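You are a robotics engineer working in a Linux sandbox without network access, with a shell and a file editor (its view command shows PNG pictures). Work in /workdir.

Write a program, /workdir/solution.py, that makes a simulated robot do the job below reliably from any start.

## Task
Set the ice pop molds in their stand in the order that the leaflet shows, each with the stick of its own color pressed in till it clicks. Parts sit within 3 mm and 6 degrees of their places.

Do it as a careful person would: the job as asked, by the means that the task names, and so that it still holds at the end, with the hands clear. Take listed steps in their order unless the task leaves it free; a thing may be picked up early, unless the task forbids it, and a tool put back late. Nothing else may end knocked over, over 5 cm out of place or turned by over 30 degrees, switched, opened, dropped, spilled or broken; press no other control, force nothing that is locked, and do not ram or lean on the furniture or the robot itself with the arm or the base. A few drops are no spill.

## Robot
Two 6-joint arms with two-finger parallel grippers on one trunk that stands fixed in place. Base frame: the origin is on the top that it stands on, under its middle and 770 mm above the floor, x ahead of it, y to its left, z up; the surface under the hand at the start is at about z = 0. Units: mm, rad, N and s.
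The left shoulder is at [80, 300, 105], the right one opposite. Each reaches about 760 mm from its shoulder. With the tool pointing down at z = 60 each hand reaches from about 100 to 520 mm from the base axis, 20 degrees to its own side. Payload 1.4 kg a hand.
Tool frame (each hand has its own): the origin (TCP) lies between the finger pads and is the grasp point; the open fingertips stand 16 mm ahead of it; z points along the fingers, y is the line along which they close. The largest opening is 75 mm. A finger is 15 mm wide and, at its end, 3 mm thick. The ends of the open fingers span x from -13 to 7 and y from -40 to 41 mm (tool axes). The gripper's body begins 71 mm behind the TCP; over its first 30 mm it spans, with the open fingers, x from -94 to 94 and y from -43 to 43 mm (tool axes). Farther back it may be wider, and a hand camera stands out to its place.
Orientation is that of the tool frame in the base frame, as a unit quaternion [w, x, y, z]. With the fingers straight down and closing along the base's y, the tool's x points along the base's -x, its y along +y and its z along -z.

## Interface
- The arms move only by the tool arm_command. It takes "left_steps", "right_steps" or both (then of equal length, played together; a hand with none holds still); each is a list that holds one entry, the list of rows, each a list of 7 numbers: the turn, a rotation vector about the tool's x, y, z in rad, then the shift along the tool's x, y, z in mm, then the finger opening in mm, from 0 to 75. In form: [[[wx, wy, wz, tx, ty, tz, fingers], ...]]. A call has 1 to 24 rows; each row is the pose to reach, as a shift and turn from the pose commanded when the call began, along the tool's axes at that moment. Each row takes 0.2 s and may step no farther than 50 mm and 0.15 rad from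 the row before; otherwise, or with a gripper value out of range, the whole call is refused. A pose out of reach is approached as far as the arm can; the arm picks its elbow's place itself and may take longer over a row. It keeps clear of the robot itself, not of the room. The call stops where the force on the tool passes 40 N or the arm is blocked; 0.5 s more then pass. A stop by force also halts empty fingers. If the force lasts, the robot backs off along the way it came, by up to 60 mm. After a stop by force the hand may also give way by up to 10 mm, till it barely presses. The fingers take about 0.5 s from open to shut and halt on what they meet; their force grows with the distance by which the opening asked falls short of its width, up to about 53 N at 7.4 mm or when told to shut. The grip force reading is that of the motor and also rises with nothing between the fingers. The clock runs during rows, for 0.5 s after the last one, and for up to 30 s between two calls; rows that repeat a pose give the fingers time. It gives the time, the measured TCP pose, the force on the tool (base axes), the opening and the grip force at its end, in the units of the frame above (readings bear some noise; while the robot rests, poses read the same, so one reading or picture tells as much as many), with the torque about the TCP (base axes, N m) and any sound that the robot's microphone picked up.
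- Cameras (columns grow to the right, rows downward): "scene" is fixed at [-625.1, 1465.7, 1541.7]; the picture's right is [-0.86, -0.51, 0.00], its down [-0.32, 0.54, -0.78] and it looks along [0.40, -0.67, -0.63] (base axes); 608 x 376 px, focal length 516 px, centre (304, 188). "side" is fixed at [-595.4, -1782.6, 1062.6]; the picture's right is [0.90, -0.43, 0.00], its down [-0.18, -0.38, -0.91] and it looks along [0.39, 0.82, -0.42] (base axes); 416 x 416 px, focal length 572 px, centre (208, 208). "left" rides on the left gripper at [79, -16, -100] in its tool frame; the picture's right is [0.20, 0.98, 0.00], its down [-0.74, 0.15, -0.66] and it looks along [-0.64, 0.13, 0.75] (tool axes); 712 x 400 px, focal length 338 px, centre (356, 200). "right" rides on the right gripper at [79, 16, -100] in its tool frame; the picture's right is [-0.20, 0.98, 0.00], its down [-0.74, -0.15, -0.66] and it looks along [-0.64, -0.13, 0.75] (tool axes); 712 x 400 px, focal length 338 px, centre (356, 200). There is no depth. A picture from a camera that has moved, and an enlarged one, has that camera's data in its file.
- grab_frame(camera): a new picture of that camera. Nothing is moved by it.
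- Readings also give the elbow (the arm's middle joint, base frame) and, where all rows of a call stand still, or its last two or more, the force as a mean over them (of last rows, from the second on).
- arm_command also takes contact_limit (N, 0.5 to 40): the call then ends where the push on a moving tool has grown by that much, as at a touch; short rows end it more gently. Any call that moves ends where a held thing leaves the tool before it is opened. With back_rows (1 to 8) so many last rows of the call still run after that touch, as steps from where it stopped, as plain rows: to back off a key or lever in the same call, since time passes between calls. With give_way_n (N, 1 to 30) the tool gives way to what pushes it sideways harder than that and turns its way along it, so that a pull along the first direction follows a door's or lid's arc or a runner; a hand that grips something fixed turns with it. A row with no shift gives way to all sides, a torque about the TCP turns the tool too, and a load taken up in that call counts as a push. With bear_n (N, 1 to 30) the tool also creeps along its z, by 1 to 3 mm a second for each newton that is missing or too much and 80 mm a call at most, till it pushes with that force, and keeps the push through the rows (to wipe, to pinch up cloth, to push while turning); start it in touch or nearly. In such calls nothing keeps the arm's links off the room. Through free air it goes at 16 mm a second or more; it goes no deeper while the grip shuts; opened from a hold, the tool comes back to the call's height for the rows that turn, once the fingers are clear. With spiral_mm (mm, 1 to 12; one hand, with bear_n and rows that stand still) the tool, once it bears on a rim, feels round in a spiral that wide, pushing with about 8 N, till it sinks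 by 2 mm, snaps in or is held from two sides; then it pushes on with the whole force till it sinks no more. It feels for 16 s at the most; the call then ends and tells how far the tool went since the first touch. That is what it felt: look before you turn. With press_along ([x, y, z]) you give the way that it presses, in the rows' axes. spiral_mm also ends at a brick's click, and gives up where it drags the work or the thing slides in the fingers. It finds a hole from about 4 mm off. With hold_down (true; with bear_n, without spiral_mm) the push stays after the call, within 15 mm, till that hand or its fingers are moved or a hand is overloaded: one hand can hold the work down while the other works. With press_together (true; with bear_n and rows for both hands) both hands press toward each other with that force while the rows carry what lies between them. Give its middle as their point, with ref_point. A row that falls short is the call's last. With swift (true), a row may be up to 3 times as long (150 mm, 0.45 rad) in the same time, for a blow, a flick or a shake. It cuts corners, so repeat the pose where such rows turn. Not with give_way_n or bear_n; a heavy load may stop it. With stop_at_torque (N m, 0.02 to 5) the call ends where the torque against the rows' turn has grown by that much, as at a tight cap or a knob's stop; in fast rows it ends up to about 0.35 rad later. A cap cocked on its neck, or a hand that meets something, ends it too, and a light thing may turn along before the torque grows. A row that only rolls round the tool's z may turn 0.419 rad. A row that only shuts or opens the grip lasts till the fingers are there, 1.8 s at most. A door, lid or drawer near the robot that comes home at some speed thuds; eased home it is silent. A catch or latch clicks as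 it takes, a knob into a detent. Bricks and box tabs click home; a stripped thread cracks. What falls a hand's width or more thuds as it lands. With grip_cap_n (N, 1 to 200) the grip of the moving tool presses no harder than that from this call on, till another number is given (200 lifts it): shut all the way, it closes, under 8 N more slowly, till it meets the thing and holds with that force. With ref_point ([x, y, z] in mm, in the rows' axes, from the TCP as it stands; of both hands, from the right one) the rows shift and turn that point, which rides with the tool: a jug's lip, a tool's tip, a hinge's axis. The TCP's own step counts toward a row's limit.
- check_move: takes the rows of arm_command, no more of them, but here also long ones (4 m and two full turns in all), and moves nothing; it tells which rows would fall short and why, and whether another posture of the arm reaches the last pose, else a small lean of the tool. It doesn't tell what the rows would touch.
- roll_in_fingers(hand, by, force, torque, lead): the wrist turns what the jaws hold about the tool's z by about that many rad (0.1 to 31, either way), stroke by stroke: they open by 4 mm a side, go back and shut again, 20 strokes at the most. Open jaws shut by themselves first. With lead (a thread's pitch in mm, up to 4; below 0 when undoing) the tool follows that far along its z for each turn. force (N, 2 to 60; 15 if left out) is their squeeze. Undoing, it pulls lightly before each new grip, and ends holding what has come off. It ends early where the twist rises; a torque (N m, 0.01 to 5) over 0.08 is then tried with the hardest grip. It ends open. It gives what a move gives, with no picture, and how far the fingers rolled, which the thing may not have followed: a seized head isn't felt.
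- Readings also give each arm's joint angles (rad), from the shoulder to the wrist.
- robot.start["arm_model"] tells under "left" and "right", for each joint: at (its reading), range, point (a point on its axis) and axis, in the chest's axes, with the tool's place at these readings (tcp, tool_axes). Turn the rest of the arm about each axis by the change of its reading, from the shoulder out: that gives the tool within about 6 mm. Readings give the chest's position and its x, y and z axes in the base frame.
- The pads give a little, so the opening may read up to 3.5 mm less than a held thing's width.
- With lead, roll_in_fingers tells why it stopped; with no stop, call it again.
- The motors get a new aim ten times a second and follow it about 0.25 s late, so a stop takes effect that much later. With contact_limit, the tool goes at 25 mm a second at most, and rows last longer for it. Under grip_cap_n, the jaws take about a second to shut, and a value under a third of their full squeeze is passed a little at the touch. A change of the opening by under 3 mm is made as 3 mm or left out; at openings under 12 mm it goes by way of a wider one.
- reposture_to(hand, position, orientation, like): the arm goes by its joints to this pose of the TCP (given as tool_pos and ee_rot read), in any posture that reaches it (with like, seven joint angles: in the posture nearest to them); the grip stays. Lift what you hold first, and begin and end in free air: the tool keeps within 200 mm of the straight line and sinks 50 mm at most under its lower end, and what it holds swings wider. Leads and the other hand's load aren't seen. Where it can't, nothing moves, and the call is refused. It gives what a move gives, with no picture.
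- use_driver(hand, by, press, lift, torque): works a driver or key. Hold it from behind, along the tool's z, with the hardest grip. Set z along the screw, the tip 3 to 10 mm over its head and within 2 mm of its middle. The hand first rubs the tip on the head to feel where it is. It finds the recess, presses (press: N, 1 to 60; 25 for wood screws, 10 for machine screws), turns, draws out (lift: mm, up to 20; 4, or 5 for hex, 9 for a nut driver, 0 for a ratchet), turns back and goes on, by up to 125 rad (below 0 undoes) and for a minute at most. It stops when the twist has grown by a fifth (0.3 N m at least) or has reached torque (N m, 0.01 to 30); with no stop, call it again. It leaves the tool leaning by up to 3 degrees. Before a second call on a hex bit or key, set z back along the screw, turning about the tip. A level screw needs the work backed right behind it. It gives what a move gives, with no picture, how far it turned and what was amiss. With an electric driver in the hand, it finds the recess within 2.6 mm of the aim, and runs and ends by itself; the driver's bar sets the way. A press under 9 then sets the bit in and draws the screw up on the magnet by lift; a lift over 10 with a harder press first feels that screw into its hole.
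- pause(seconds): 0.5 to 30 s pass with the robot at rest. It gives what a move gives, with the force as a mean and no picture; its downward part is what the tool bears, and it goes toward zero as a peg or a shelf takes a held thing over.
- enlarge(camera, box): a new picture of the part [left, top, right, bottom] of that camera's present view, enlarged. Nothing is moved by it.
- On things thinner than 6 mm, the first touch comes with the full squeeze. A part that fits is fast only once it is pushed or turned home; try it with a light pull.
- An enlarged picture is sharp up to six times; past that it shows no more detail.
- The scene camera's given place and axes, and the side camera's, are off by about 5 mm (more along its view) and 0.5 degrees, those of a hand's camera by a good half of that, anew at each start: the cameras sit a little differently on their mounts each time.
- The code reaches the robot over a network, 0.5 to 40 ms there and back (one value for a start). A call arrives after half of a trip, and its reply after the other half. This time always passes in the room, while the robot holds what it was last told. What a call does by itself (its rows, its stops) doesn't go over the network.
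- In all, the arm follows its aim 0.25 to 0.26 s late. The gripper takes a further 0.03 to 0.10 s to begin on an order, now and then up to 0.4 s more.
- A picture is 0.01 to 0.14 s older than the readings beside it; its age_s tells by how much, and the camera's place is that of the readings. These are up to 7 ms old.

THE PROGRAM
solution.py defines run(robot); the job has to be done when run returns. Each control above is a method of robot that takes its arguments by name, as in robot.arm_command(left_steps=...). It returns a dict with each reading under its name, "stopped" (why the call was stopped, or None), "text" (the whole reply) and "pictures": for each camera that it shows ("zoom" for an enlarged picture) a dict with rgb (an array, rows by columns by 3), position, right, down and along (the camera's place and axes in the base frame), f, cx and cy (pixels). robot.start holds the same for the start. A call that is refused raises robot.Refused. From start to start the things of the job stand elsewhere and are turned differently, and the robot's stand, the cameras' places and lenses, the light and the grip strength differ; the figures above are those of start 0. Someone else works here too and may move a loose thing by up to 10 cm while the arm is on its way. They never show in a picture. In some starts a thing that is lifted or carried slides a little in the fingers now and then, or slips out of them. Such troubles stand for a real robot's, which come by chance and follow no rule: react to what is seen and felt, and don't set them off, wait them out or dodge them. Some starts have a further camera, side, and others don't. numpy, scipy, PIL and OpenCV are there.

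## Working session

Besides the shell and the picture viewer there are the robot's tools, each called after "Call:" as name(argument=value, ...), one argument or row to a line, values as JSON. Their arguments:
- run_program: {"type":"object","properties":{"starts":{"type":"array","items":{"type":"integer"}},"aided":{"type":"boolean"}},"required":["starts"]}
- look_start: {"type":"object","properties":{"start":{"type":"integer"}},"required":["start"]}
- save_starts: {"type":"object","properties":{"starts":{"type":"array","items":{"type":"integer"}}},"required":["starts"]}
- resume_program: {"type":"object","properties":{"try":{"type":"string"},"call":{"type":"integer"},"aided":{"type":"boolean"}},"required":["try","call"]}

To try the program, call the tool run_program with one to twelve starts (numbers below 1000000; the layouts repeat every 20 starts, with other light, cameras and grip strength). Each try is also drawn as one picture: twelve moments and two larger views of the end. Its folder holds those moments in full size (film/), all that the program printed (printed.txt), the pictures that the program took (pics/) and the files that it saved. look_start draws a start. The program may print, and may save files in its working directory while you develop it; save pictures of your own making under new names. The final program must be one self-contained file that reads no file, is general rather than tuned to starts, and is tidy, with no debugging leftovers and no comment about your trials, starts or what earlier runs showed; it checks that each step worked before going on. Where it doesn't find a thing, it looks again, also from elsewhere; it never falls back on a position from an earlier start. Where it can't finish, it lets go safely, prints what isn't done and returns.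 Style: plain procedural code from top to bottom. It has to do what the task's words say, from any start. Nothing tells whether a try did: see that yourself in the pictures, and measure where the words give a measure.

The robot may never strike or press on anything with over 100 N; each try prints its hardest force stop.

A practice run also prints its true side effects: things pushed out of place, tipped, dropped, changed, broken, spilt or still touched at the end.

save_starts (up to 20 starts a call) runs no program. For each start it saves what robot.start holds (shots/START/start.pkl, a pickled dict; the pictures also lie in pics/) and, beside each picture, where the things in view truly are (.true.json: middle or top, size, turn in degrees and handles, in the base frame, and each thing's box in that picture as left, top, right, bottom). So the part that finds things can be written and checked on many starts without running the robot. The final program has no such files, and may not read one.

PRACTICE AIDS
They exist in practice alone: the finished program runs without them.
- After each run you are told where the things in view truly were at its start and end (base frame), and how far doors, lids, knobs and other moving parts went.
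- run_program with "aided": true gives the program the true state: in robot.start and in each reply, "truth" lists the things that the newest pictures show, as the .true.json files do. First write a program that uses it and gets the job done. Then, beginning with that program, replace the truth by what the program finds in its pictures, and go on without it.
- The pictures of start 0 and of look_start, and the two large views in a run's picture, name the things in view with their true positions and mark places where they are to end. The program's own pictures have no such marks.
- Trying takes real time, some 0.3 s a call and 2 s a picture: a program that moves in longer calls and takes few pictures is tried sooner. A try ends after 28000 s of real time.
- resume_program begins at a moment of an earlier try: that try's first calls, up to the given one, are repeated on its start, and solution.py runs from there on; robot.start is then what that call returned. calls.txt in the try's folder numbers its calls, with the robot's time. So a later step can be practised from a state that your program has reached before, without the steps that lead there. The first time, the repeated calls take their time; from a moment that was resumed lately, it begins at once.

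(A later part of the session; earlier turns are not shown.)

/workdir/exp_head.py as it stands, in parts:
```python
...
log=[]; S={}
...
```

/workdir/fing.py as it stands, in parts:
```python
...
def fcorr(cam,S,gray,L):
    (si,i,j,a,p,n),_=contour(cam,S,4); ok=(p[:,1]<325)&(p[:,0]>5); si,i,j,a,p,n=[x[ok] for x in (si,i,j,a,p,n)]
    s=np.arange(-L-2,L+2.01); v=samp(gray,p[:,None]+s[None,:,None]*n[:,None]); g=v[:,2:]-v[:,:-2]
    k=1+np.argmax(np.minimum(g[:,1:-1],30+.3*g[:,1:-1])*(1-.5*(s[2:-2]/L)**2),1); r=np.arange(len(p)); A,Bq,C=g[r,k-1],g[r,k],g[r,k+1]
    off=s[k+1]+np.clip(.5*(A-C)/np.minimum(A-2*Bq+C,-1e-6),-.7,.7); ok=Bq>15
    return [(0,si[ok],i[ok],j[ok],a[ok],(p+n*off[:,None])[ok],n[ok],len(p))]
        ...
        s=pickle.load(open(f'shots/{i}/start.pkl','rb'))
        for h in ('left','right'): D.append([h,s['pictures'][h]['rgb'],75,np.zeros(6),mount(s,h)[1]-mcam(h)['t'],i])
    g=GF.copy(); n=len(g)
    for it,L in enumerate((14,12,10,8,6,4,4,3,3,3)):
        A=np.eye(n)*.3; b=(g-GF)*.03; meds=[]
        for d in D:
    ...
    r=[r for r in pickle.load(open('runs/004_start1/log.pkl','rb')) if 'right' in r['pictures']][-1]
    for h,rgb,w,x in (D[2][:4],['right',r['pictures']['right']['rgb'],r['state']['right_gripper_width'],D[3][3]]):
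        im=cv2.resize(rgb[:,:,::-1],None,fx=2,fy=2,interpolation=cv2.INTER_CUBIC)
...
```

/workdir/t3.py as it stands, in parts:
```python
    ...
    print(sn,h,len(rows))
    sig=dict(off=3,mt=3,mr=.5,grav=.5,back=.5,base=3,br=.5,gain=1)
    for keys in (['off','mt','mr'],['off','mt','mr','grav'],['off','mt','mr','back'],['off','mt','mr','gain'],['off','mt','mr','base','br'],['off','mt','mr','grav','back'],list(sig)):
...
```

View /workdir/v/a.png

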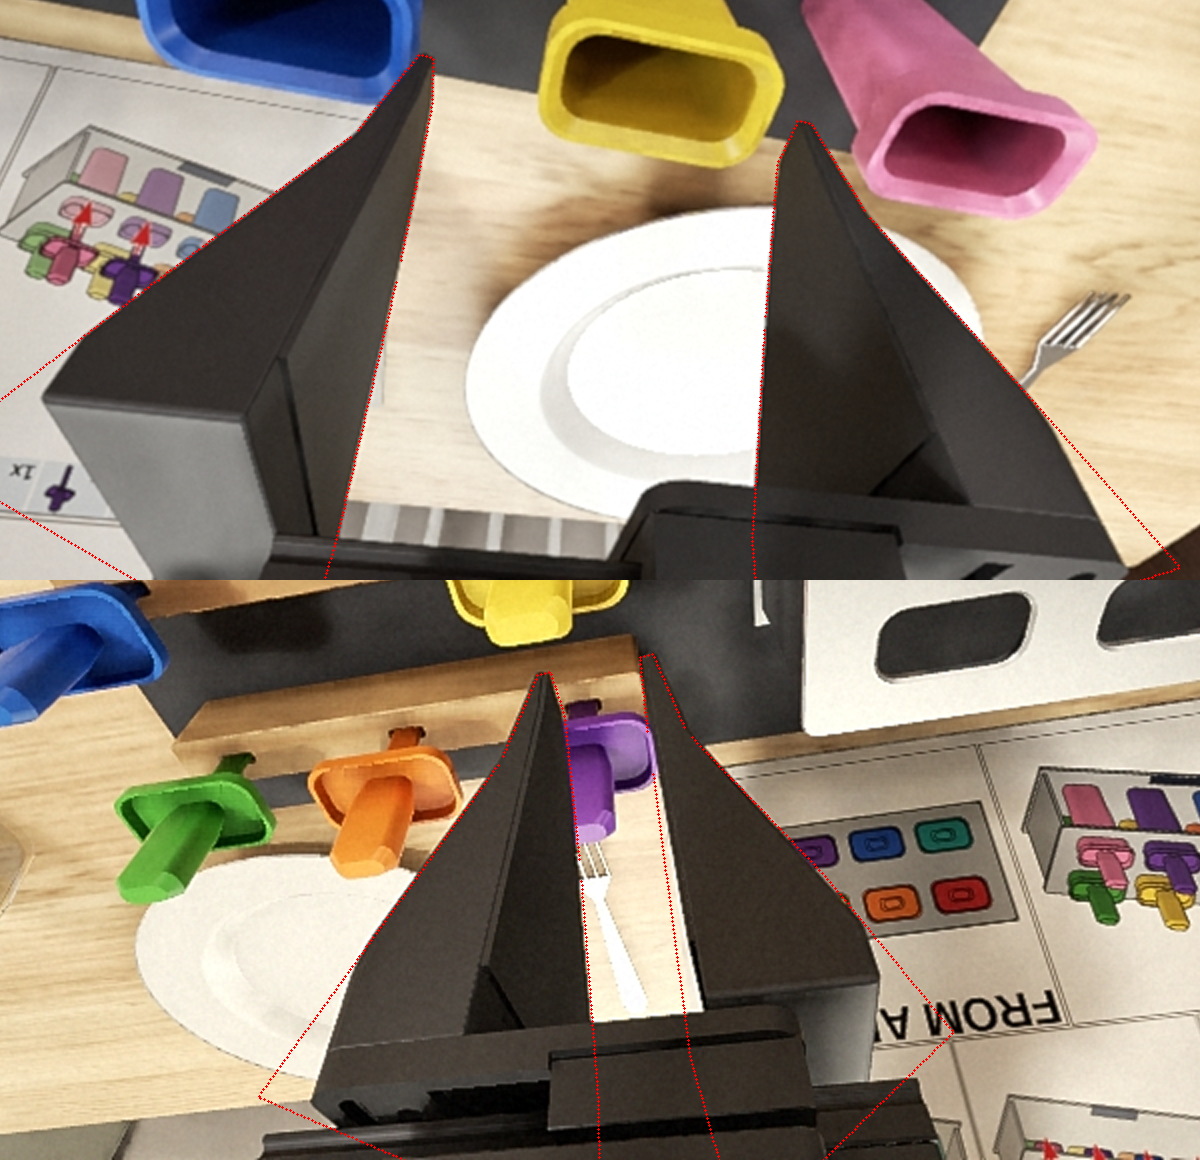

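```bash
cd /workdir; sed -e 's/A=np.eye(n)\*.3; b=(g-GF)\*.03/A=np.eye(n)*.3; b=(g-GF)*.03; A[3,3]=A[8,8]=A[13,13]=1e6/' -e 's/ok=(p\[:,1\]<325)/ok=(p[:,1]<265)/' -e 's/(14,12,10,8,6,4,4,3,3,3)/(14,12,10,8,6,4,4,3,3,3,3,3,3,3)/' -e 's/it>6/it>11/' fing.py > fing2.py; python3 fing2.py | head -3
cat >> t3.py <<'EOF'
EOF
sed -i "s/for keys in (\['off','mt','mr'\],.*/for keys in (['off','mt','mr','base','br','grav'],['off','mt','mr','base','br','grav','back']):/; s/base=3,br=.5/base=15,br=1/; s/print('          ',k,\(.*\)); o+=n/print(' ',k,\1,end=''); o+=n/" t3.py; python3 t3.py
```

```text
[ 14.44  -5.26   6.7   -0.     2.59 -12.72 -26.03   6.99   0.     7.19 -50.3  -48.44   9.     0.    27.09   7.33  30.5    2.38] 0.16120483232253494 0.3545543253385205
[ 14.44  -5.26   6.7   -0.     2.58 -12.73 -26.03   7.     0.     7.19 -50.12 -48.79   9.     0.    27.02   7.34  30.49   2.38] 0.16234993636211623 0.3447407782030766
[-0.01 -0.04  0.01 -0.   -0.    0.  ] [1.95 1.6  2.34 0.11 0.05 0.06] [1.17 1.   0.24] [np.float64(-0.14599985252260603), np.float64(-0.06232883852384437), np.float64(-0.155901407976669)]
1 left 25
   off mt mr base br grav               [0.38 0.4  0.37 0.28 0.32 0.39]
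   off mt mr base br grav back          [0.3  0.27 0.31 0.27 0.33 0.26]
  off [ 0.17 -0.28 -0.16  3.02  1.01  2.12]  mt [ 0.71 -1.7  -0.22]  mr [-0.09  0.29  0.03]  base [12.49  0.22 -4.6 ]  br [-0.1  -0.88 -0.02]  grav [ 0.    0.07  0.06  0.36  0.38 -0.  ]  back [-0.11 -0.05  0.    0.   -0.03 -0.04]1 right 25
   off mt mr base br grav               [0.36 0.59 0.37 0.52 0.49 0.45]
   off mt mr base br grav back          [0.34 0.31 0.38 0.51 0.47 0.35]
  off [-0.74 -0.01 -0.45  0.82 -1.87 -3.21]  mt [ 3.41  3.11 -1.6 ]  mr [-0.03 -0.04 -0.25]  base [ 4.23  0.37 -0.66]  br [-0.15 -0.64 -0.08]  grav [0.   0.03 0.02 0.34 0.2  0.  ]  back [-0.1   0.02  0.04 -0.02 -0.06 -0.07]6 left 25
   off mt mr base br grav               [0.53 0.55 0.59 0.45 0.7  0.56]
   off mt mr base br grav back          [0.57 0.4  0.52 0.45 0.71 0.4 ]
  off [ 0.33  0.13  1.24  1.11  1.26 -2.07]  mt [-4.14  2.03  1.57]  mr [-0.53  0.33 -0.04]  base [10.24 -2.77 -3.11]  br [-0.26 -1.23 -0.04]  grav [ 0.    0.07 -0.08  0.27  0.21 -0.  ]  back [-0.12 -0.03 -0.   -0.01 -0.05 -0.03]6 right 24
   off mt mr base br grav               [4.72 2.52 4.45 2.2  3.16 1.11]
   off mt mr base br grav back          [4.57 2.2  4.45 2.14 3.18 1.06]
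  off [-0.67  0.1  -0.39 -2.6  -0.93  1.94]  mt [ 3.35  4.67 -4.99]  mr [-0.32  0.29 -0.2 ]  base [-19.75  -0.6   -5.76]  br [-0.44 -0.7  -0.07]  grav [ 0.    0.03 -0.3   0.22  0.24  0.  ]  back [-0.16 -0.05 -0.02 -0.13 -0.15 -0.08]
```

```bash
mkdir -p /workdir/src; cd /workdir/src; cat > 1_base.py <<'EOF'
"""Set ice pop molds in their stand as the leaflet shows and click each one's stick in.

The hand cameras fit outline models to what they see. One Kalman filter holds the
things' poses together with each arm's reading errors, so moves are made in true
coordinates. Poses are 4 x 4 matrices; lengths are in mm.
"""
from types import SimpleNamespace

import cv2
import numpy as np
from scipy.spatial.transform import Rotation

HANDS = {"left": 1, "right": -1}
JOINTS = [0, 1, 3, 4, 5, 6]
DEG = np.pi / 180
UP = np.array([0.0, 0.0, 1.0])

# Hue, half width of the hue band and least saturation of each colour.
COLOURS = {
    "red": (0, 7, 0.5), "orange": (23, 10, 0.66), "yellow": (48, 11, 0.55),
    "green": (103, 25, 0.35), "teal": (175, 22, 0.35), "blue": (224, 14, 0.55),
    "purple": (281, 24, 0.33), "pink": (333, 20, 0.22),
}

# A part's frame lies in the middle of its top, y along its wide side, z up.
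MAT_Z = 9.0
LENGTH = {"mold": 88.0, "stick": 106.0}
STANDING_Z = {"mold": MAT_Z + 88.0, "stick": MAT_Z + 110.0}
COLLAR = 10.0
TRAY = 41.0
PLATE_Z = MAT_Z + 86.0
HOLES = [np.array([x, y, 0.0]) for x in (30, -30) for y in (99, 33, -33, -99)]


class Trouble(Exception):
    """A step did not work out."""


# ---------------------------------------------------------------- geometry

def turn(vector):
    return cv2.Rodrigues(np.array(vector, float))[0]


def turn_vector(matrix):
    return Rotation.from_matrix(matrix).as_rotvec()


def pose(rotation=np.eye(3), place=(0, 0, 0)):
    result = np.eye(4)
    result[:3, :3], result[:3, 3] = rotation, place
    return result


def shift(x, y, z):
    return pose(place=(x, y, z))


def inverse(frame):
    return pose(frame[:3, :3].T, -frame[:3, :3].T @ frame[:3, 3])


def carried(frame, points):
    return np.asarray(points, float) @ frame[:3, :3].T + frame[:3, 3]


def nudged(frame, change):
    """The frame shifted by change[:3] and turned about its origin by change[3:]."""
    return pose(turn(change[3:]) @ frame[:3, :3], frame[:3, 3] + change[:3])


def gap(start, end):
    """The change that nudges start onto end."""
    return np.r_[end[:3, 3] - start[:3, 3], turn_vector(end[:3, :3] @ start[:3, :3].T)]


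def turned_about(frame, pivot, vector):
    rotation = turn(vector)
    return pose(rotation, pivot - rotation @ pivot) @ frame


def pointing(place, heading, tilt):
    """A tool pose whose fingers lean by tilt from straight down toward heading (degrees)."""
    down = np.diag([-1.0, 1.0, -1.0])
    return pose(turn([0, 0, heading * DEG]) @ turn([0, -tilt * DEG, 0]) @ down, place)


def lean_of(frame):
    return np.arccos(np.clip(frame[2, 2], -1, 1)) / DEG


def ring(depth, width, radius, z):
    """Corners of a rounded rectangle, counterclockwise."""
    angles = np.concatenate([np.linspace(k, k + 1, 5) for k in range(4)]) * np.pi / 2
    signs = np.repeat([(1, 1), (-1, 1), (-1, -1), (1, -1)], 5, axis=0)
    flat = signs * [depth / 2 - radius, width / 2 - radius]
    flat = flat + radius * np.c_[np.cos(angles), np.sin(angles)]
    return np.c_[flat, np.full(20, z)]


def solid(*rings):
    return np.vstack([ring(*sizes) for sizes in rings])


# Each part is a list of convex solids.
SHAPES = {
    "mold": [
        solid((29, 49, 8.8, 0), (29, 49, 8.8, -COLLAR)),
        solid((24, 42.6, 7.7, -COLLAR), (17.7, 34.7, 4.6, -88)),
    ],
    "stick": [
        solid((8.8, 17.6, 4, 0), (12.2, 21.8, 4.4, -3), (12.2, 21.8, 4.4, -25), (11, 17, 3, -TRAY)),
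        solid((33, 53, 8.9, -37), (33, 53, 8.9, -TRAY)),
        solid((19, 38, 6, -TRAY), (18, 37, 6, -48)),
        solid((3.5, 11, 1, -48), (3.5, 11, 1, -102), (3, 6, 1, -106)),
    ],
}
STAND_BOX = solid((120.6, 288.4, 6.5, 0), (120.6, 288.4, 6.5, MAT_Z - PLATE_Z))


def finger_solids(opening):
    """Both fingers as convex solids in the tool frame."""
    sections = [
        [(back, 0, z), (front, 0, z), (outer, thick, z), (back, 2, z)]
        for z, back, front, outer, thick in (
            (14.4, -5.3, 6.7, 6.7, 2.6), (-12.7, -26, 7, 7, 7.2),
            (-50.1, -48.8, 9, 2.4, 27), (-69, -60, 7.3, 7.3, 30.5))
    ]
    pieces = [np.vstack(sections[:2]), np.vstack(sections[1:])]
    return [(piece + [0, opening / 2, 0]) * [1, side, 1] for side in (1, -1) for piece in pieces]


EOF
cat > 2_arm.py <<'EOF'
# ---------------------------------------------------------------- the arms and their errors

# Per arm: joint offsets, joint sag per N m, shift and turn of its foot, and of its camera.
ARM_SPREAD = np.r_[
    np.array([0.7, 0.7, 0.8, 2.5, 2.0, 2.5, 0.01, 0.07, 0.15, 0.2, 0.2, 0.01]) * DEG,
    15, 7, 8, 0.5 * DEG, DEG, 0.5 * DEG, 0.7, 0.7, 0.7, [0.3 * DEG] * 3]
ARM_SAG = np.array([0, 0.04, 0, 0.3, 0.25, 0]) * DEG
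LINK_KG = np.array([1.3, 1.0, 0.4, 0.4, 0.7])
PLAY = np.r_[[0.6] * 3, [0.22 * DEG] * 3]
JOINT_MARGIN = np.array([0.05, 0.05, 0.25, 0.05, 0.05, 0.05])


def picture_pose(picture):
    axes = np.array([picture["right"], picture["down"], picture["along"]]).T
    return pose(Rotation.from_matrix(axes).as_matrix(), picture["position"])


def read_pose(reply, hand):
    rotation = Rotation.from_quat(np.roll(reply[hand + "_ee_rot"], -1))
    return pose(rotation.as_matrix(), reply[hand + "_tool_pos"])


def new_arm(start, hand, first_index):
    model = start["arm_model"][hand]
    chest = pose(np.array(start["chest axes"]).T, start["chest position"])
    axes = np.array(model["axis"])[JOINTS] @ chest[:3, :3].T
    tool_axes = Rotation.from_matrix(np.array(model["tool_axes"]).T).as_matrix()
    stated_mount = inverse(read_pose(start, hand)) @ picture_pose(start["pictures"][hand])
    return SimpleNamespace(
        hand=hand, side=HANDS[hand], rest=np.array(model["at"])[JOINTS],
        limits=np.array(model["range"])[JOINTS],
        axes=axes / np.linalg.norm(axes, axis=1)[:, None],
        points=carried(chest, np.array(model["point"])[JOINTS]),
        tool=chest @ pose(tool_axes, model["tcp"]),
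        stated_mount=stated_mount, mount=stated_mount,
        errors=np.r_[np.zeros(6), ARM_SAG, np.zeros(12)],
        index=np.arange(first_index, first_index + 24), opening=75.0, held=None)


def chain(arm, angles):
    """The tool pose at these joint angles, with each joint's axis and a point on it."""
    rotation, place, axes, points = np.eye(3), np.zeros(3), [], []
    for axis, point, angle in zip(arm.axes, arm.points, angles - arm.rest):
        axes.append(rotation @ axis)
        points.append(rotation @ point + place)
        rotation = rotation @ turn(axis * angle)
        place = points[-1] - rotation @ point
    return pose(rotation, place) @ arm.tool, np.array(axes), np.array(points)


def gravity_torques(tool, axes, points):
    middles = np.array([(points[1] + points[2]) / 2, (points[2] + points[3]) / 2,
                        points[4], points[5], carried(tool, (-40, 0, -100))])
    beyond = np.triu(np.ones((6, 5)), -1) * LINK_KG
    levers = beyond @ middles - beyond.sum(1)[:, None] * points
    return (axes * np.cross(levers, -9.81e-3 * UP)).sum(1)


def true_tool(arm, angles, errors):
    torques = gravity_torques(*chain(arm, angles))
    tool = chain(arm, angles + errors[:6] + errors[6:12] * torques)[0]
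    return shift(*errors[12:15]) @ turned_about(tool, arm.points[0], errors[15:18])


def true_mount(arm, errors):
    return nudged(arm.mount, errors[18:])


def camera_slopes(arm, angles):
    """How the camera's pose changes with each of the arm's errors."""
    tool, axes, points = chain(arm, angles)
    place = (tool @ arm.mount)[:3, 3]
    joints = np.c_[np.cross(axes, place - points), axes].T
    foot = np.eye(6)
    foot[:3, 3:] = np.cross(np.eye(3), place - points[0]).T
    sag = joints * gravity_torques(tool, axes, points)
    return np.c_[joints, sag, foot, np.kron(np.eye(2), tool[:3, :3])]


def solve_joints(arm, goal, errors=None):
    """Joint readings that give this pose as read or, with errors, in truth; None if none do."""
    angles = arm.rest.copy()
    offset = goal[:3, 3] - arm.points[0]
    angles[0] = np.arctan2(offset[1], offset[0]) * arm.axes[0, 2]
    wanted = goal
    for _ in range(1 if errors is None else 3):
        for _ in range(25):
            tool, axes, points = chain(arm, angles)
            miss = gap(tool, wanted) * [1, 1, 1, 200, 200, 200]
            if np.abs(miss).max() < 0.02:
                break
            slopes = np.c_[np.cross(axes, tool[:3, 3] - points), 200 * axes].T
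            step = np.linalg.solve(slopes.T @ slopes + np.eye(6), slopes.T @ miss)
            angles += step * min(1, 0.4 / np.abs(step).max())
        else:
            return None
        if errors is not None:
            wanted = tool @ inverse(true_tool(arm, angles, errors)) @ goal
    return angles


def reach(arm, goal):
    """Joint readings for a true pose, or None where that is too near a joint's end."""
    angles = solve_joints(arm, goal, arm.errors)
    if angles is None:
        return None
    inside = np.minimum(angles - arm.limits[:, 0], arm.limits[:, 1] - angles)
    return angles if (inside > JOINT_MARGIN).all() else None


def lean_to_reach(arm, goal, pivot, most=40):
    """The goal leaned away from the shoulder about pivot, no more than it takes to reach it."""
    outward = (goal[:3, 3] - arm.points[0]) * [1, 1, 0]
    axis = np.cross(outward, UP) / np.linalg.norm(outward)
    for lean in np.arange(0, most + 0.1, 1.5):
        leaned = turned_about(goal, pivot, axis * lean * DEG)
        if reach(arm, leaned) is not None:
            return leaned
    return None


def joint_readings(job, arm, as_read=None):
    angles = solve_joints(arm, read_pose(job.reply, arm.hand) if as_read is None else as_read)
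    return np.array(job.reply[arm.hand + "_joint angles"])[JOINTS] if angles is None else angles


def tool_now(job, arm):
    return true_tool(arm, joint_readings(job, arm), arm.errors)


EOF
cat > 3_see.py <<'EOF'
# ---------------------------------------------------------------- outlines in pictures

def balanced(rgb):
    """The picture with its colour cast taken out, judged by its greyish parts."""
    image = rgb.astype(np.float32)
    pixels = image[::4, ::4].reshape(-1, 3)
    pixels = pixels[(pixels.max(1) > 30) & (pixels.max(1) < 245)]
    gains = np.ones(3, np.float32)
    for limit in (0.25, 0.15, 0.1):
        scaled = pixels * gains
        grey = pixels[np.ptp(scaled, axis=1) < limit * scaled.max(1)]
        if len(grey) > 200:
            gains = np.median(grey.mean(1, keepdims=True) / grey, axis=0)
    return np.minimum(image * gains, 255)


def new_view(picture, camera, mount, opening):
    """A picture prepared for measuring: colour maps, and a mask of the hand's own fingers."""
    image = balanced(picture["rgb"])
    smooth = cv2.GaussianBlur(image, (0, 0), 0.6)
    hue, saturation, value = cv2.split(cv2.cvtColor(smooth / 255, cv2.COLOR_RGB2HSV))
    lit = np.clip(saturation * value / 0.04 - 1, 0, 1)
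    maps = {}
    for colour, (middle, width, least) in COLOURS.items():
        in_band = np.clip((width + 2 - np.abs((hue - middle + 180) % 360 - 180)) / 4, 0, 1)
        maps[colour] = in_band * np.clip((saturation - least) / 0.12 + 0.5, 0, 1) * lit
    view = SimpleNamespace(
        image=image, maps=maps, hue=hue, saturation=saturation, value=value,
        grey=np.log(smooth.min(2) + 20), camera=camera, focal=picture["f"],
        centre=np.array([picture["cx"], picture["cy"]]) - 0.5,
        hidden=np.zeros(hue.shape, np.uint8))
    view.coloured = cv2.dilate((sum(maps.values()) > 0.5).astype(np.uint8), np.ones((5, 5)))
    paint(view.hidden, [hull_of(view, mount, piece) for piece in finger_solids(opening)], 2)
    view.hidden[330:] = 1
    return view


def depths(camera, points):
    return (points - camera[:3, 3]) @ camera[:3, 2]


def project(view, camera, points):
    local = (points - camera[:3, 3]) @ camera[:3, :3]
    return local[..., :2] / np.maximum(local[..., 2:], 5) * view.focal + view.centre


def ray(view, pixel):
    return view.camera[:3, :3] @ np.r_[(np.array(pixel) - view.centre) / view.focal, 1]


def hull_of(view, camera, points):
    return cv2.convexHull(project(view, camera, points).astype(np.float32))[:, 0]


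def paint(mask, hulls, rim=0):
    for hull in hulls:
        corners = np.round(np.clip(hull, -3000, 3000) * 8).astype(np.int32)
        cv2.fillConvexPoly(mask, corners, 1, shift=3)
        if rim:
            cv2.polylines(mask, [corners], True, 1, 2 * rim + 1, shift=3)
    return mask


def sample(image, pixels):
    pixels = pixels.astype(np.float32)
    return cv2.remap(image, pixels[..., 0], pixels[..., 1], cv2.INTER_LINEAR,
                     borderMode=cv2.BORDER_REPLICATE)


def in_sight(mask, pixels):
    """Which pixels lie in the picture and off the mask."""
    limits = np.array(mask.shape[::-1]) - 5
    inside = ((pixels > 4) & (pixels < limits)).all(1)
    columns, rows = np.round(pixels[inside]).astype(int).T
    inside[inside] = mask[rows, columns] == 0
    return inside


def beyond_hull(hull, pixels):
    """How far pixels lie outside a convex outline (below zero inside)."""
    sides = np.roll(hull, -1, axis=0) - hull
    normals = sides[:, ::-1] * [1, -1] / (np.linalg.norm(sides, axis=1)[:, None] + 1e-9)
    return (pixels @ normals.T - (hull * normals).sum(1)).max(1)


def outline(view, camera, corners, step=4.0):
    """Points along a convex solid's outline, with their pixels and outward normals."""
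    flat = project(view, camera, corners)
    first = cv2.convexHull(flat.astype(np.float32), returnPoints=False).ravel()
    second = np.roll(first, -1)
    sides = flat[second] - flat[first]
    lengths = np.linalg.norm(sides, axis=1) + 1e-9
    ends = np.cumsum(lengths)
    along = np.arange(step / 2, min(ends[-1], 5000), step)
    side = np.searchsorted(ends, along)
    share = 1 - (ends[side] - along) / lengths[side]
    near, far = (np.maximum(depths(camera, corners[end[side]]), 5) for end in (first, second))
    weight = (share * near / (share * near + (1 - share) * far))[:, None]
    points = corners[first[side]] * (1 - weight) + corners[second[side]] * weight
    normals = sides[side][:, ::-1] * [1, -1] / lengths[side, None]
    return points, flat[first[side]] + sides[side] * share[:, None], normals


def silhouette(view, camera, solids, others=()):
    """The outline of several solids together, less what runs inside the other hulls."""
    hulls = [hull_of(view, camera, piece) for piece in solids]
    pieces = []
    for k, piece in enumerate(solids):
        points, pixels, normals = outline(view, camera, piece)
        keep = np.ones(len(points), bool)
        for hull in hulls[:k] + hulls[k + 1:] + list(others):
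            keep &= beyond_hull(hull, pixels) > 1.5
        pieces.append((points[keep], pixels[keep], normals[keep]))
    return [np.concatenate(column) for column in zip(*pieces)]


def profiles(image, pixels, normals, span):
    steps = np.arange(-span, span + 0.5)
    return sample(image, pixels[:, None] + steps[:, None] * normals[:, None])


def peak(values, index):
    """Where each row peaks near its index, to a fraction of a step."""
    rows = np.arange(len(values))
    before, at, after = (values[rows, index + k] for k in (-1, 0, 1))
    bend = np.minimum(before - 2 * at + after, -1e-6)
    return index + np.clip(0.5 * (before - after) / bend, -0.7, 0.7)


def colour_edges(view, colour, pixels, normals, span):
    """How far along each normal the colour ends, and whether it clearly does."""
    member = profiles(view.maps[colour], pixels, normals, span + 4)
    three = (member[:, :-2] + member[:, 1:-1] + member[:, 2:]) / 3
    drop = three[:, 1:-5] - three[:, 5:-1]
    best = np.argmax(drop * (1 - 0.3 * np.linspace(-1, 1, 2 * span + 1) ** 2), axis=1)
    shades = profiles(view.image, pixels, normals, span + 3)
    contrast = np.linalg.norm(shades[:, 2:] - shades[:, :-2], axis=2)
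    rows = np.arange(len(pixels))
    sharpest = best + 1 + np.argmax(contrast[rows[:, None], best[:, None] + [1, 2, 3]], axis=1)
    return peak(contrast, sharpest) - span - 2, drop[rows, best] > 0.35


def shade_edges(grey, pixels, normals, span):
    """How far along each normal the picture turns darker, and whether it clearly does."""
    shades = profiles(grey, pixels, normals, span + 2)
    drop = shades[:, :-2] - shades[:, 2:]
    score = np.minimum(drop, 0.3 + 0.2 * drop)[:, 1:-1]
    best = 1 + np.argmax(score * (1 - 0.5 * np.linspace(-1, 1, 2 * span + 1) ** 2), axis=1)
    return peak(drop, best) - span - 1, drop[np.arange(len(pixels)), best] > 0.08


def edge_slopes(view, camera, points, normals, origin):
    """How far outline points move along their normals as their body is nudged about origin."""
    local = (points - camera[:3, 3]) @ camera[:3, :3]
    slopes = np.c_[normals, -(normals * local[:, :2]).sum(1) / local[:, 2]]
    slopes = slopes * (view.focal / local[:, 2:]) @ camera[:3, :3].T
    return np.c_[slopes, np.cross(points - origin, slopes)]


def edge_weights(offsets, clear, span):
    """Robust weights; a wide search is trusted less."""
    return clear / (1 + (offsets / max(0.8, span / 3)) ** 2) / max(1.5, span / 3) ** 2


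def agreement(offsets, clear):
    return float(np.mean(clear & (np.abs(offsets) < 1.6))) if len(offsets) else 0.0


def fit_body(view, camera, start, spread, edges_at, spans):
    """Fit one body's pose to its edges; spread is the covariance of the start's error."""
    change, share, count = np.zeros(6), 0.0, 0
    for span in spans:
        frame = nudged(start, change)
        points, normals, offsets, clear = edges_at(frame, span)
        share, count = agreement(offsets, clear), len(points)
        if count < 8:
            break
        slopes = edge_slopes(view, camera, points, normals, frame[:3, 3])
        weighted = slopes.T * edge_weights(offsets, clear, span)
        change = np.linalg.solve(np.eye(6) + spread @ weighted @ slopes,
                                 spread @ weighted @ (offsets + slopes @ change))
    return nudged(start, change), share, count


NO_EDGES = np.zeros((0, 3)), np.zeros((0, 2)), np.zeros(0), np.zeros(0, bool)


def calibrate_mount(arm, picture, opening):
    """Find where the camera truly sits from the outline of the open fingers."""
    view = new_view(picture, arm.mount, arm.mount, opening)
    dark = np.log(cv2.GaussianBlur(view.image.max(2), (0, 0), 0.6) + 60)

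    def edges_at(frame, span):
        solids = [carried(frame, piece) for piece in finger_solids(opening)]
        points, pixels, normals = (column for column in silhouette(view, arm.mount, solids))
        keep = pixels[:, 1] < 265
        offsets, clear = shade_edges(-dark, pixels[keep], normals[keep], span)
        return points[keep], normals[keep], offsets, clear

    spread = np.diag(np.r_[[3.0] * 3, [0.15 * DEG] * 3] ** 2)
    spans = (24, 20, 16, 12, 9, 6, 4, 3, 3)
    fingers, share, _ = fit_body(view, arm.mount, np.eye(4), spread, edges_at, spans)
    if share > 0.6:
        arm.mount = inverse(fingers) @ arm.mount
    return share > 0.6


def stand_outline(view, camera, frame):
    """Edge points of the plate and its holes; the normals point off the plate's face."""
    rims = [outline(view, camera, carried(frame, STAND_BOX[:20]), 5.0)]
    if depths(camera, carried(frame, STAND_BOX[:20])).min() < 10:
        corners = carried(frame, STAND_BOX[:20])
        sides = np.roll(corners, -1, axis=0) - corners
        long = np.flatnonzero(np.linalg.norm(sides, axis=1) > 50)
        points = np.vstack([corners[k] + np.linspace(0, 1, 60)[:, None] * sides[k] for k in long])
        ahead = np.repeat(sides[long], 60, axis=0) * 0.001
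        keep = depths(camera, points) > 30
        pixels = project(view, camera, points[keep])
        along = project(view, camera, (points + ahead)[keep]) - pixels
        normals = along[:, ::-1] * [-1, 1] / np.linalg.norm(along, axis=1)[:, None]
        rims = [(points[keep], pixels, normals)]
    for hole in HOLES:
        lips = [carried(frame, hole + ring(*sizes))
                for sizes in ((24.2, 43.6, 7.8, -0.9), (26, 45.4, 8.7, 0))]
        if depths(camera, lips[0]).min() > 30:
            for lip, other in (lips, lips[::-1]):
                points, pixels, normals = outline(view, camera, lip)
                keep = beyond_hull(hull_of(view, camera, other), pixels) < 0
                rims.append((points[keep], pixels[keep], -normals[keep]))
    return [np.concatenate(column) for column in zip(*rims)]


def stand_edges(view, camera, frame, span, hidden):
    points, pixels, normals = stand_outline(view, camera, frame)
    keep = in_sight(hidden | view.coloured, pixels) & (depths(camera, points) < 420)
    if not keep.any():
        return NO_EDGES
    return points[keep], normals[keep], *shade_edges(view.grey, pixels[keep], normals[keep], span)


def behind_stand(job, camera, points):
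    """Which points the stand's box hides."""
    if "stand" not in job.things:
        return np.zeros(len(points), bool)
    to_stand = inverse(job.things["stand"].pose)
    starts = carried(to_stand, points)
    ways = carried(to_stand, camera[:3, 3]) - starts + 1e-9
    low, high = (STAND_BOX.min(0) - starts) / ways, (STAND_BOX.max(0) - [0, 0, 1] - starts) / ways
    enter, leave = np.minimum(low, high).max(1), np.maximum(low, high).min(1)
    return (enter < leave) & (leave > 0) & (enter < 1)


def shown_solids(name, frame, in_hand=False):
    """A part's solids, without the blade of a stick that stands in something."""
    solids = SHAPES[name[1]]
    if name[1] == "stick" and not in_hand and lean_of(frame) < 30:
        solids = solids[:2]
    return [carried(frame, piece) for piece in solids]


def part_edges(job, view, camera, name, frame, span, hidden, others=(), in_hand=False):
    solids = shown_solids(name, frame, in_hand)
    if depths(camera, np.vstack(solids)).min() < 20:
        return NO_EDGES
    points, pixels, normals = silhouette(view, camera, solids, others)
    keep = in_sight(hidden, pixels) & ~behind_stand(job, camera, points)
    if not keep.any():
        return NO_EDGES
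    points, pixels, normals = points[keep], pixels[keep], normals[keep]
    offsets, clear = colour_edges(view, name[0], pixels, normals, span)
    clear &= in_sight(hidden, pixels + normals * offsets[:, None])
    return points, normals, offsets, clear


def part_hulls(view, camera, name, frame, in_hand=False):
    return [hull_of(view, camera, piece) for piece in shown_solids(name, frame, in_hand)
            if depths(camera, piece).min() > 10]


EOF
cat > 4_map.py <<'EOF'
# ---------------------------------------------------------------- the map of things

NAMES = ["stand"] + [(colour, kind) for kind in SHAPES for colour in COLOURS]
STATES = 48 + 6 * len(NAMES)


def new_job(robot):
    arms = {hand: new_arm(robot.start, hand, 24 * k) for k, hand in enumerate(HANDS)}
    covariance = np.diag(np.r_[ARM_SPREAD, ARM_SPREAD, np.zeros(STATES - 48)] ** 2)
    return SimpleNamespace(robot=robot, reply=robot.start, arms=arms, things={},
                           covariance=covariance)


def spread_of(across, up, lean, spin):
    return np.diag(np.array([across, across, up, lean * DEG, lean * DEG, spin * DEG]) ** 2)


def index_of(name):
    return 48 + 6 * NAMES.index(name) + np.arange(6)


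def remember(job, name, frame, spread):
    """Put a thing on the map, forgetting what was known of it."""
    index = index_of(name)
    job.covariance[index] = job.covariance[:, index] = 0
    job.covariance[np.ix_(index, index)] = spread
    job.things[name] = SimpleNamespace(pose=frame)


def doubt(job, name, spread):
    job.covariance[np.ix_(index_of(name), index_of(name))] += spread


def measure_things(job, view, camera, frames, span):
    """The edges of all mapped things in the view, nearer ones hiding those behind."""
    distance = {name: np.linalg.norm(frame[:3, 3] - camera[:3, 3])
                for name, frame in frames.items() if name != "stand"}
    hulls = {name: part_hulls(view, camera, name, frames[name]) for name in distance}
    hidden, edges = view.hidden.copy(), {}
    for name in sorted(distance, key=distance.get):
        twin = hulls.get((name[0], "stick" if name[1] == "mold" else "mold"), ())
        if distance[name] < 400 and hulls[name]:
            edges[name] = part_edges(job, view, camera, name, frames[name], span, hidden, twin)
        paint(hidden, hulls[name], 2)
    if "stand" in frames:
        edges["stand"] = stand_edges(view, camera, frames["stand"], span, view.hidden)
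    return {name: found for name, found in edges.items() if len(found[0]) >= 8}


def fit_map(job, arm, view, spans, ignored):
    """Fit the camera and all mapped things to a view together; the map stays as it is."""
    prior = np.zeros((STATES + 6, STATES + 6))
    prior[:STATES, :STATES], prior[STATES:, STATES:] = job.covariance, np.diag(PLAY ** 2)
    to_camera = np.zeros((6, STATES + 6))
    to_camera[:, arm.index], to_camera[:, STATES:] = camera_slopes(arm, view.angles), np.eye(6)
    change = np.zeros(STATES + 6)
    for span in (*spans, None):
        errors = arm.errors + change[arm.index]
        camera = true_tool(arm, view.angles, errors) @ true_mount(arm, errors)
        camera = nudged(camera, change[STATES:])
        frames = {name: nudged(thing.pose, change[index_of(name)])
                  for name, thing in job.things.items()}
        edges = measure_things(job, view, camera, frames, span or 3)
        if span is None:
            break
        gain, pull = np.zeros_like(prior), np.zeros(STATES + 6)
        for name, (points, normals, offsets, clear) in edges.items():
            if name not in ignored:
                slopes = -edge_slopes(view, camera, points, normals, camera[:3, 3]) @ to_camera
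                slopes[:, index_of(name)] = edge_slopes(
                    view, camera, points, normals, frames[name][:3, 3])
                weighted = slopes.T * edge_weights(offsets, clear, span)
                gain += weighted @ slopes
                pull += weighted @ offsets
        posterior = np.linalg.solve(np.eye(STATES + 6) + prior @ gain, prior)
        change = posterior @ (pull + gain @ change)
    seen = {name: (agreement(*found[2:]), len(found[0])) for name, found in edges.items()}
    return SimpleNamespace(errors=errors, camera=camera, frames=frames, seen=seen, change=change,
                           covariance=(posterior + posterior.T)[:STATES, :STATES] / 2)


def fits(name, share):
    return share > (0.4 if name == "stand" else 0.55)


def track(job, arm, view, spans=(10, 7, 5, 3, 3)):
    """Update the map from a view. Things that don't match their outline don't count."""
    fit = fit_map(job, arm, view, spans, ())
    misfits = [name for name, (share, _) in fit.seen.items() if not fits(name, share)]
    if misfits:
        fit = fit_map(job, arm, view, spans, misfits)
    job.covariance = fit.covariance
    for other in job.arms.values():
        other.errors = other.errors + fit.change[other.index]
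    for name, frame in fit.frames.items():
        job.things[name].pose = frame
    view.camera, view.seen = fit.camera, fit.seen


def confirmed(view, name, least=25):
    share, count = view.seen.get(name, (0, 0))
    return count >= least and fits(name, share)


def take_view(job, arm):
    picture = job.robot.grab_frame(camera=arm.hand)["pictures"][arm.hand]
    angles = joint_readings(job, arm, picture_pose(picture) @ inverse(arm.stated_mount))
    mount = true_mount(arm, arm.errors)
    camera = true_tool(arm, angles, arm.errors) @ mount
    view = new_view(picture, camera, mount, job.reply[arm.hand + "_gripper_width"])
    view.angles, view.seen, view.picture = angles, {}, picture
    return view


# ---------------------------------------------------------------- finding things

def resting_poses(kind):
    """The ways a part can stand, at the origin."""
    return [pose(turn([0, 0, spin * DEG]), (0, 0, STANDING_Z[kind])) for spin in range(-90, 90, 30)]


def blob_match(view, name, blob, visible, frame):
    """Slide a part's outline over a colour blob; gives the overlap and the pose for it."""
    middle = np.vstack(shown_solids(name, frame)).mean(0)
    hulls = part_hulls(view, view.camera, name, frame)
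    if len(hulls) < 2:
        return 0.0, frame
    scale, slack = 3, 10
    corner = np.floor(np.vstack(hulls).min(0) / scale).astype(int)
    size = np.ceil(np.vstack(hulls).max(0) / scale).astype(int) - corner + 1
    if size.max() > 200:
        return 0.0, frame
    stencil = paint(np.zeros(size[::-1], np.uint8), [hull / scale - corner for hull in hulls])
    window = np.float32([[1, 0, slack - corner[0]], [0, 1, slack - corner[1]]])
    covered, shown = (
        cv2.matchTemplate(cv2.warpAffine(image, window, tuple(size + 2 * slack)),
                          stencil.astype(np.float32), cv2.TM_CCORR) for image in (blob, visible))
    overlap = covered / (shown + blob.sum() - covered + 0.1 * (stencil.sum() - shown))
    row, column = np.unravel_index(np.argmax(overlap), overlap.shape)
    pixel = project(view, view.camera, middle) + scale * (np.array([column, row]) - slack)
    return overlap[row, column], placed_on_ray(view, frame, middle, pixel)


def placed_on_ray(view, frame, middle, pixel):
    """The frame moved level so that its point middle shows at this pixel."""
    way = ray(view, pixel)
    distance = np.clip((middle[2] - view.camera[2, 3]) / min(way[2], -1e-3), 40, 700)
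    return shift(*(view.camera[:3, 3] + distance * way - middle)[:2], 0) @ frame


def shrunk(image):
    return cv2.blur(image.astype(np.float32), (3, 3))[::3, ::3]


def find_part(job, view, name, poses, least=0.6):
    """The best place for a part among the unexplained blobs of its colour, or None."""
    colour = name[0]
    free = (view.maps[colour] > 0.5) & (view.hidden == 0)
    twin = (colour, "stick" if name[1] == "mold" else "mold")
    covered = view.hidden.copy()
    if twin in job.things:
        paint(covered, part_hulls(view, view.camera, twin, job.things[twin].pose), 3)
    free &= covered == 0
    other_colours = sum(view.maps[other] for other in COLOURS if other != colour) > 0.5
    visible = shrunk((covered == 0) * (1 - 0.7 * other_colours))
    joined = cv2.morphologyEx(free.astype(np.uint8), cv2.MORPH_CLOSE, np.ones((7, 7)))
    count, labels, stats, middles = cv2.connectedComponentsWithStats(joined)
    best = least, None
    for label in sorted(range(1, count), key=lambda k: -stats[k, cv2.CC_STAT_AREA])[:3]:
        if stats[label, cv2.CC_STAT_AREA] < 400:
            break
        blob = shrunk(labels == label)
        for frame in poses:
            middle = np.vstack(shown_solids(name, frame)).mean(0)
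            overlap, frame = blob_match(
                view, name, blob, visible, placed_on_ray(view, frame, middle, middles[label]))
            if overlap > 0.3:
                overlap, frame = blob_match(view, name, blob, visible, frame)
            if overlap > best[0] and np.linalg.norm(frame[:3, 3] - view.camera[:3, 3]) < 380:
                best = overlap, frame
    return best[1]


def find_standing_parts(job, arm, view):
    """Add the parts that stand in the view and are not yet on the map."""
    added = []
    for name in NAMES[1:]:
        if name not in job.things:
            frame = find_part(job, view, name, resting_poses(name[1]))
            if frame is not None:
                remember(job, name, frame, spread_of(20, 0.3, 0.1 if name[1] == "mold" else 1, 15))
                added.append(name)
    if added:
        trial = fit_map(job, arm, view, (14, 12, 10, 8, 6, 4, 3), ())
        for name in added:
            share, count = trial.seen.get(name, (0, 0))
            if share < 0.65 or count < 25:
                del job.things[name]
    track(job, arm, view, (14, 12, 10, 8, 6, 4, 3, 3))


def find_stand(views):
    """Search the views, laid flat at the plate's height, for the pattern of its edges."""
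    cell, origin = 2.0, np.array([60.0, -400.0])
    grid = np.stack(np.meshgrid(np.arange(270), np.arange(400), indexing="ij"), axis=2)
    floor = np.dstack([origin + cell * grid, np.full(grid.shape[:2], PLATE_Z)])
    slopes = np.zeros((*grid.shape[:2], 2), np.float32)
    for view in views:
        pixels = project(view, view.camera, floor)
        usable = in_sight(view.hidden | view.coloured, pixels.reshape(-1, 2)).reshape(grid.shape[:2])
        usable &= (depths(view.camera, floor) > 30) & (depths(view.camera, floor) < 400)
        flat = cv2.GaussianBlur(sample(view.grey, pixels), (0, 0), 1.0)
        change = np.dstack(np.gradient(flat))
        usable = cv2.erode(usable.astype(np.uint8), np.ones((3, 3)))
        slopes += change / (np.linalg.norm(change, axis=2) + 0.05)[..., None] * usable[..., None]
    slopes = cv2.GaussianBlur(slopes, (0, 0), 1.0)
    best = -np.inf, None
    for spin in np.arange(-90, 90, 2) * DEG:
        rotation, stencil = turn([0, 0, spin]), np.zeros((165, 165), np.uint8)
        paint(stencil, [(STAND_BOX[:20] @ rotation.T)[:, 1::-1] / cell + 82])
        holes = [((hole + ring(24, 44, 8, 0)) @ rotation.T)[:, 1::-1] / cell + 82 for hole in HOLES]
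        stencil = stencil - paint(np.zeros_like(stencil), holes)
        pattern = np.dstack(np.gradient(stencil.astype(np.float32)))
        scores = cv2.matchTemplate(slopes, pattern, cv2.TM_CCORR)
        corner = np.array(np.unravel_index(np.argmax(scores), scores.shape))
        if scores.max() > best[0]:
            best = scores.max(), pose(rotation, (*(origin + cell * (corner + 82)), PLATE_Z))
    return best[1]


EOF
```

```text
(no output)
```

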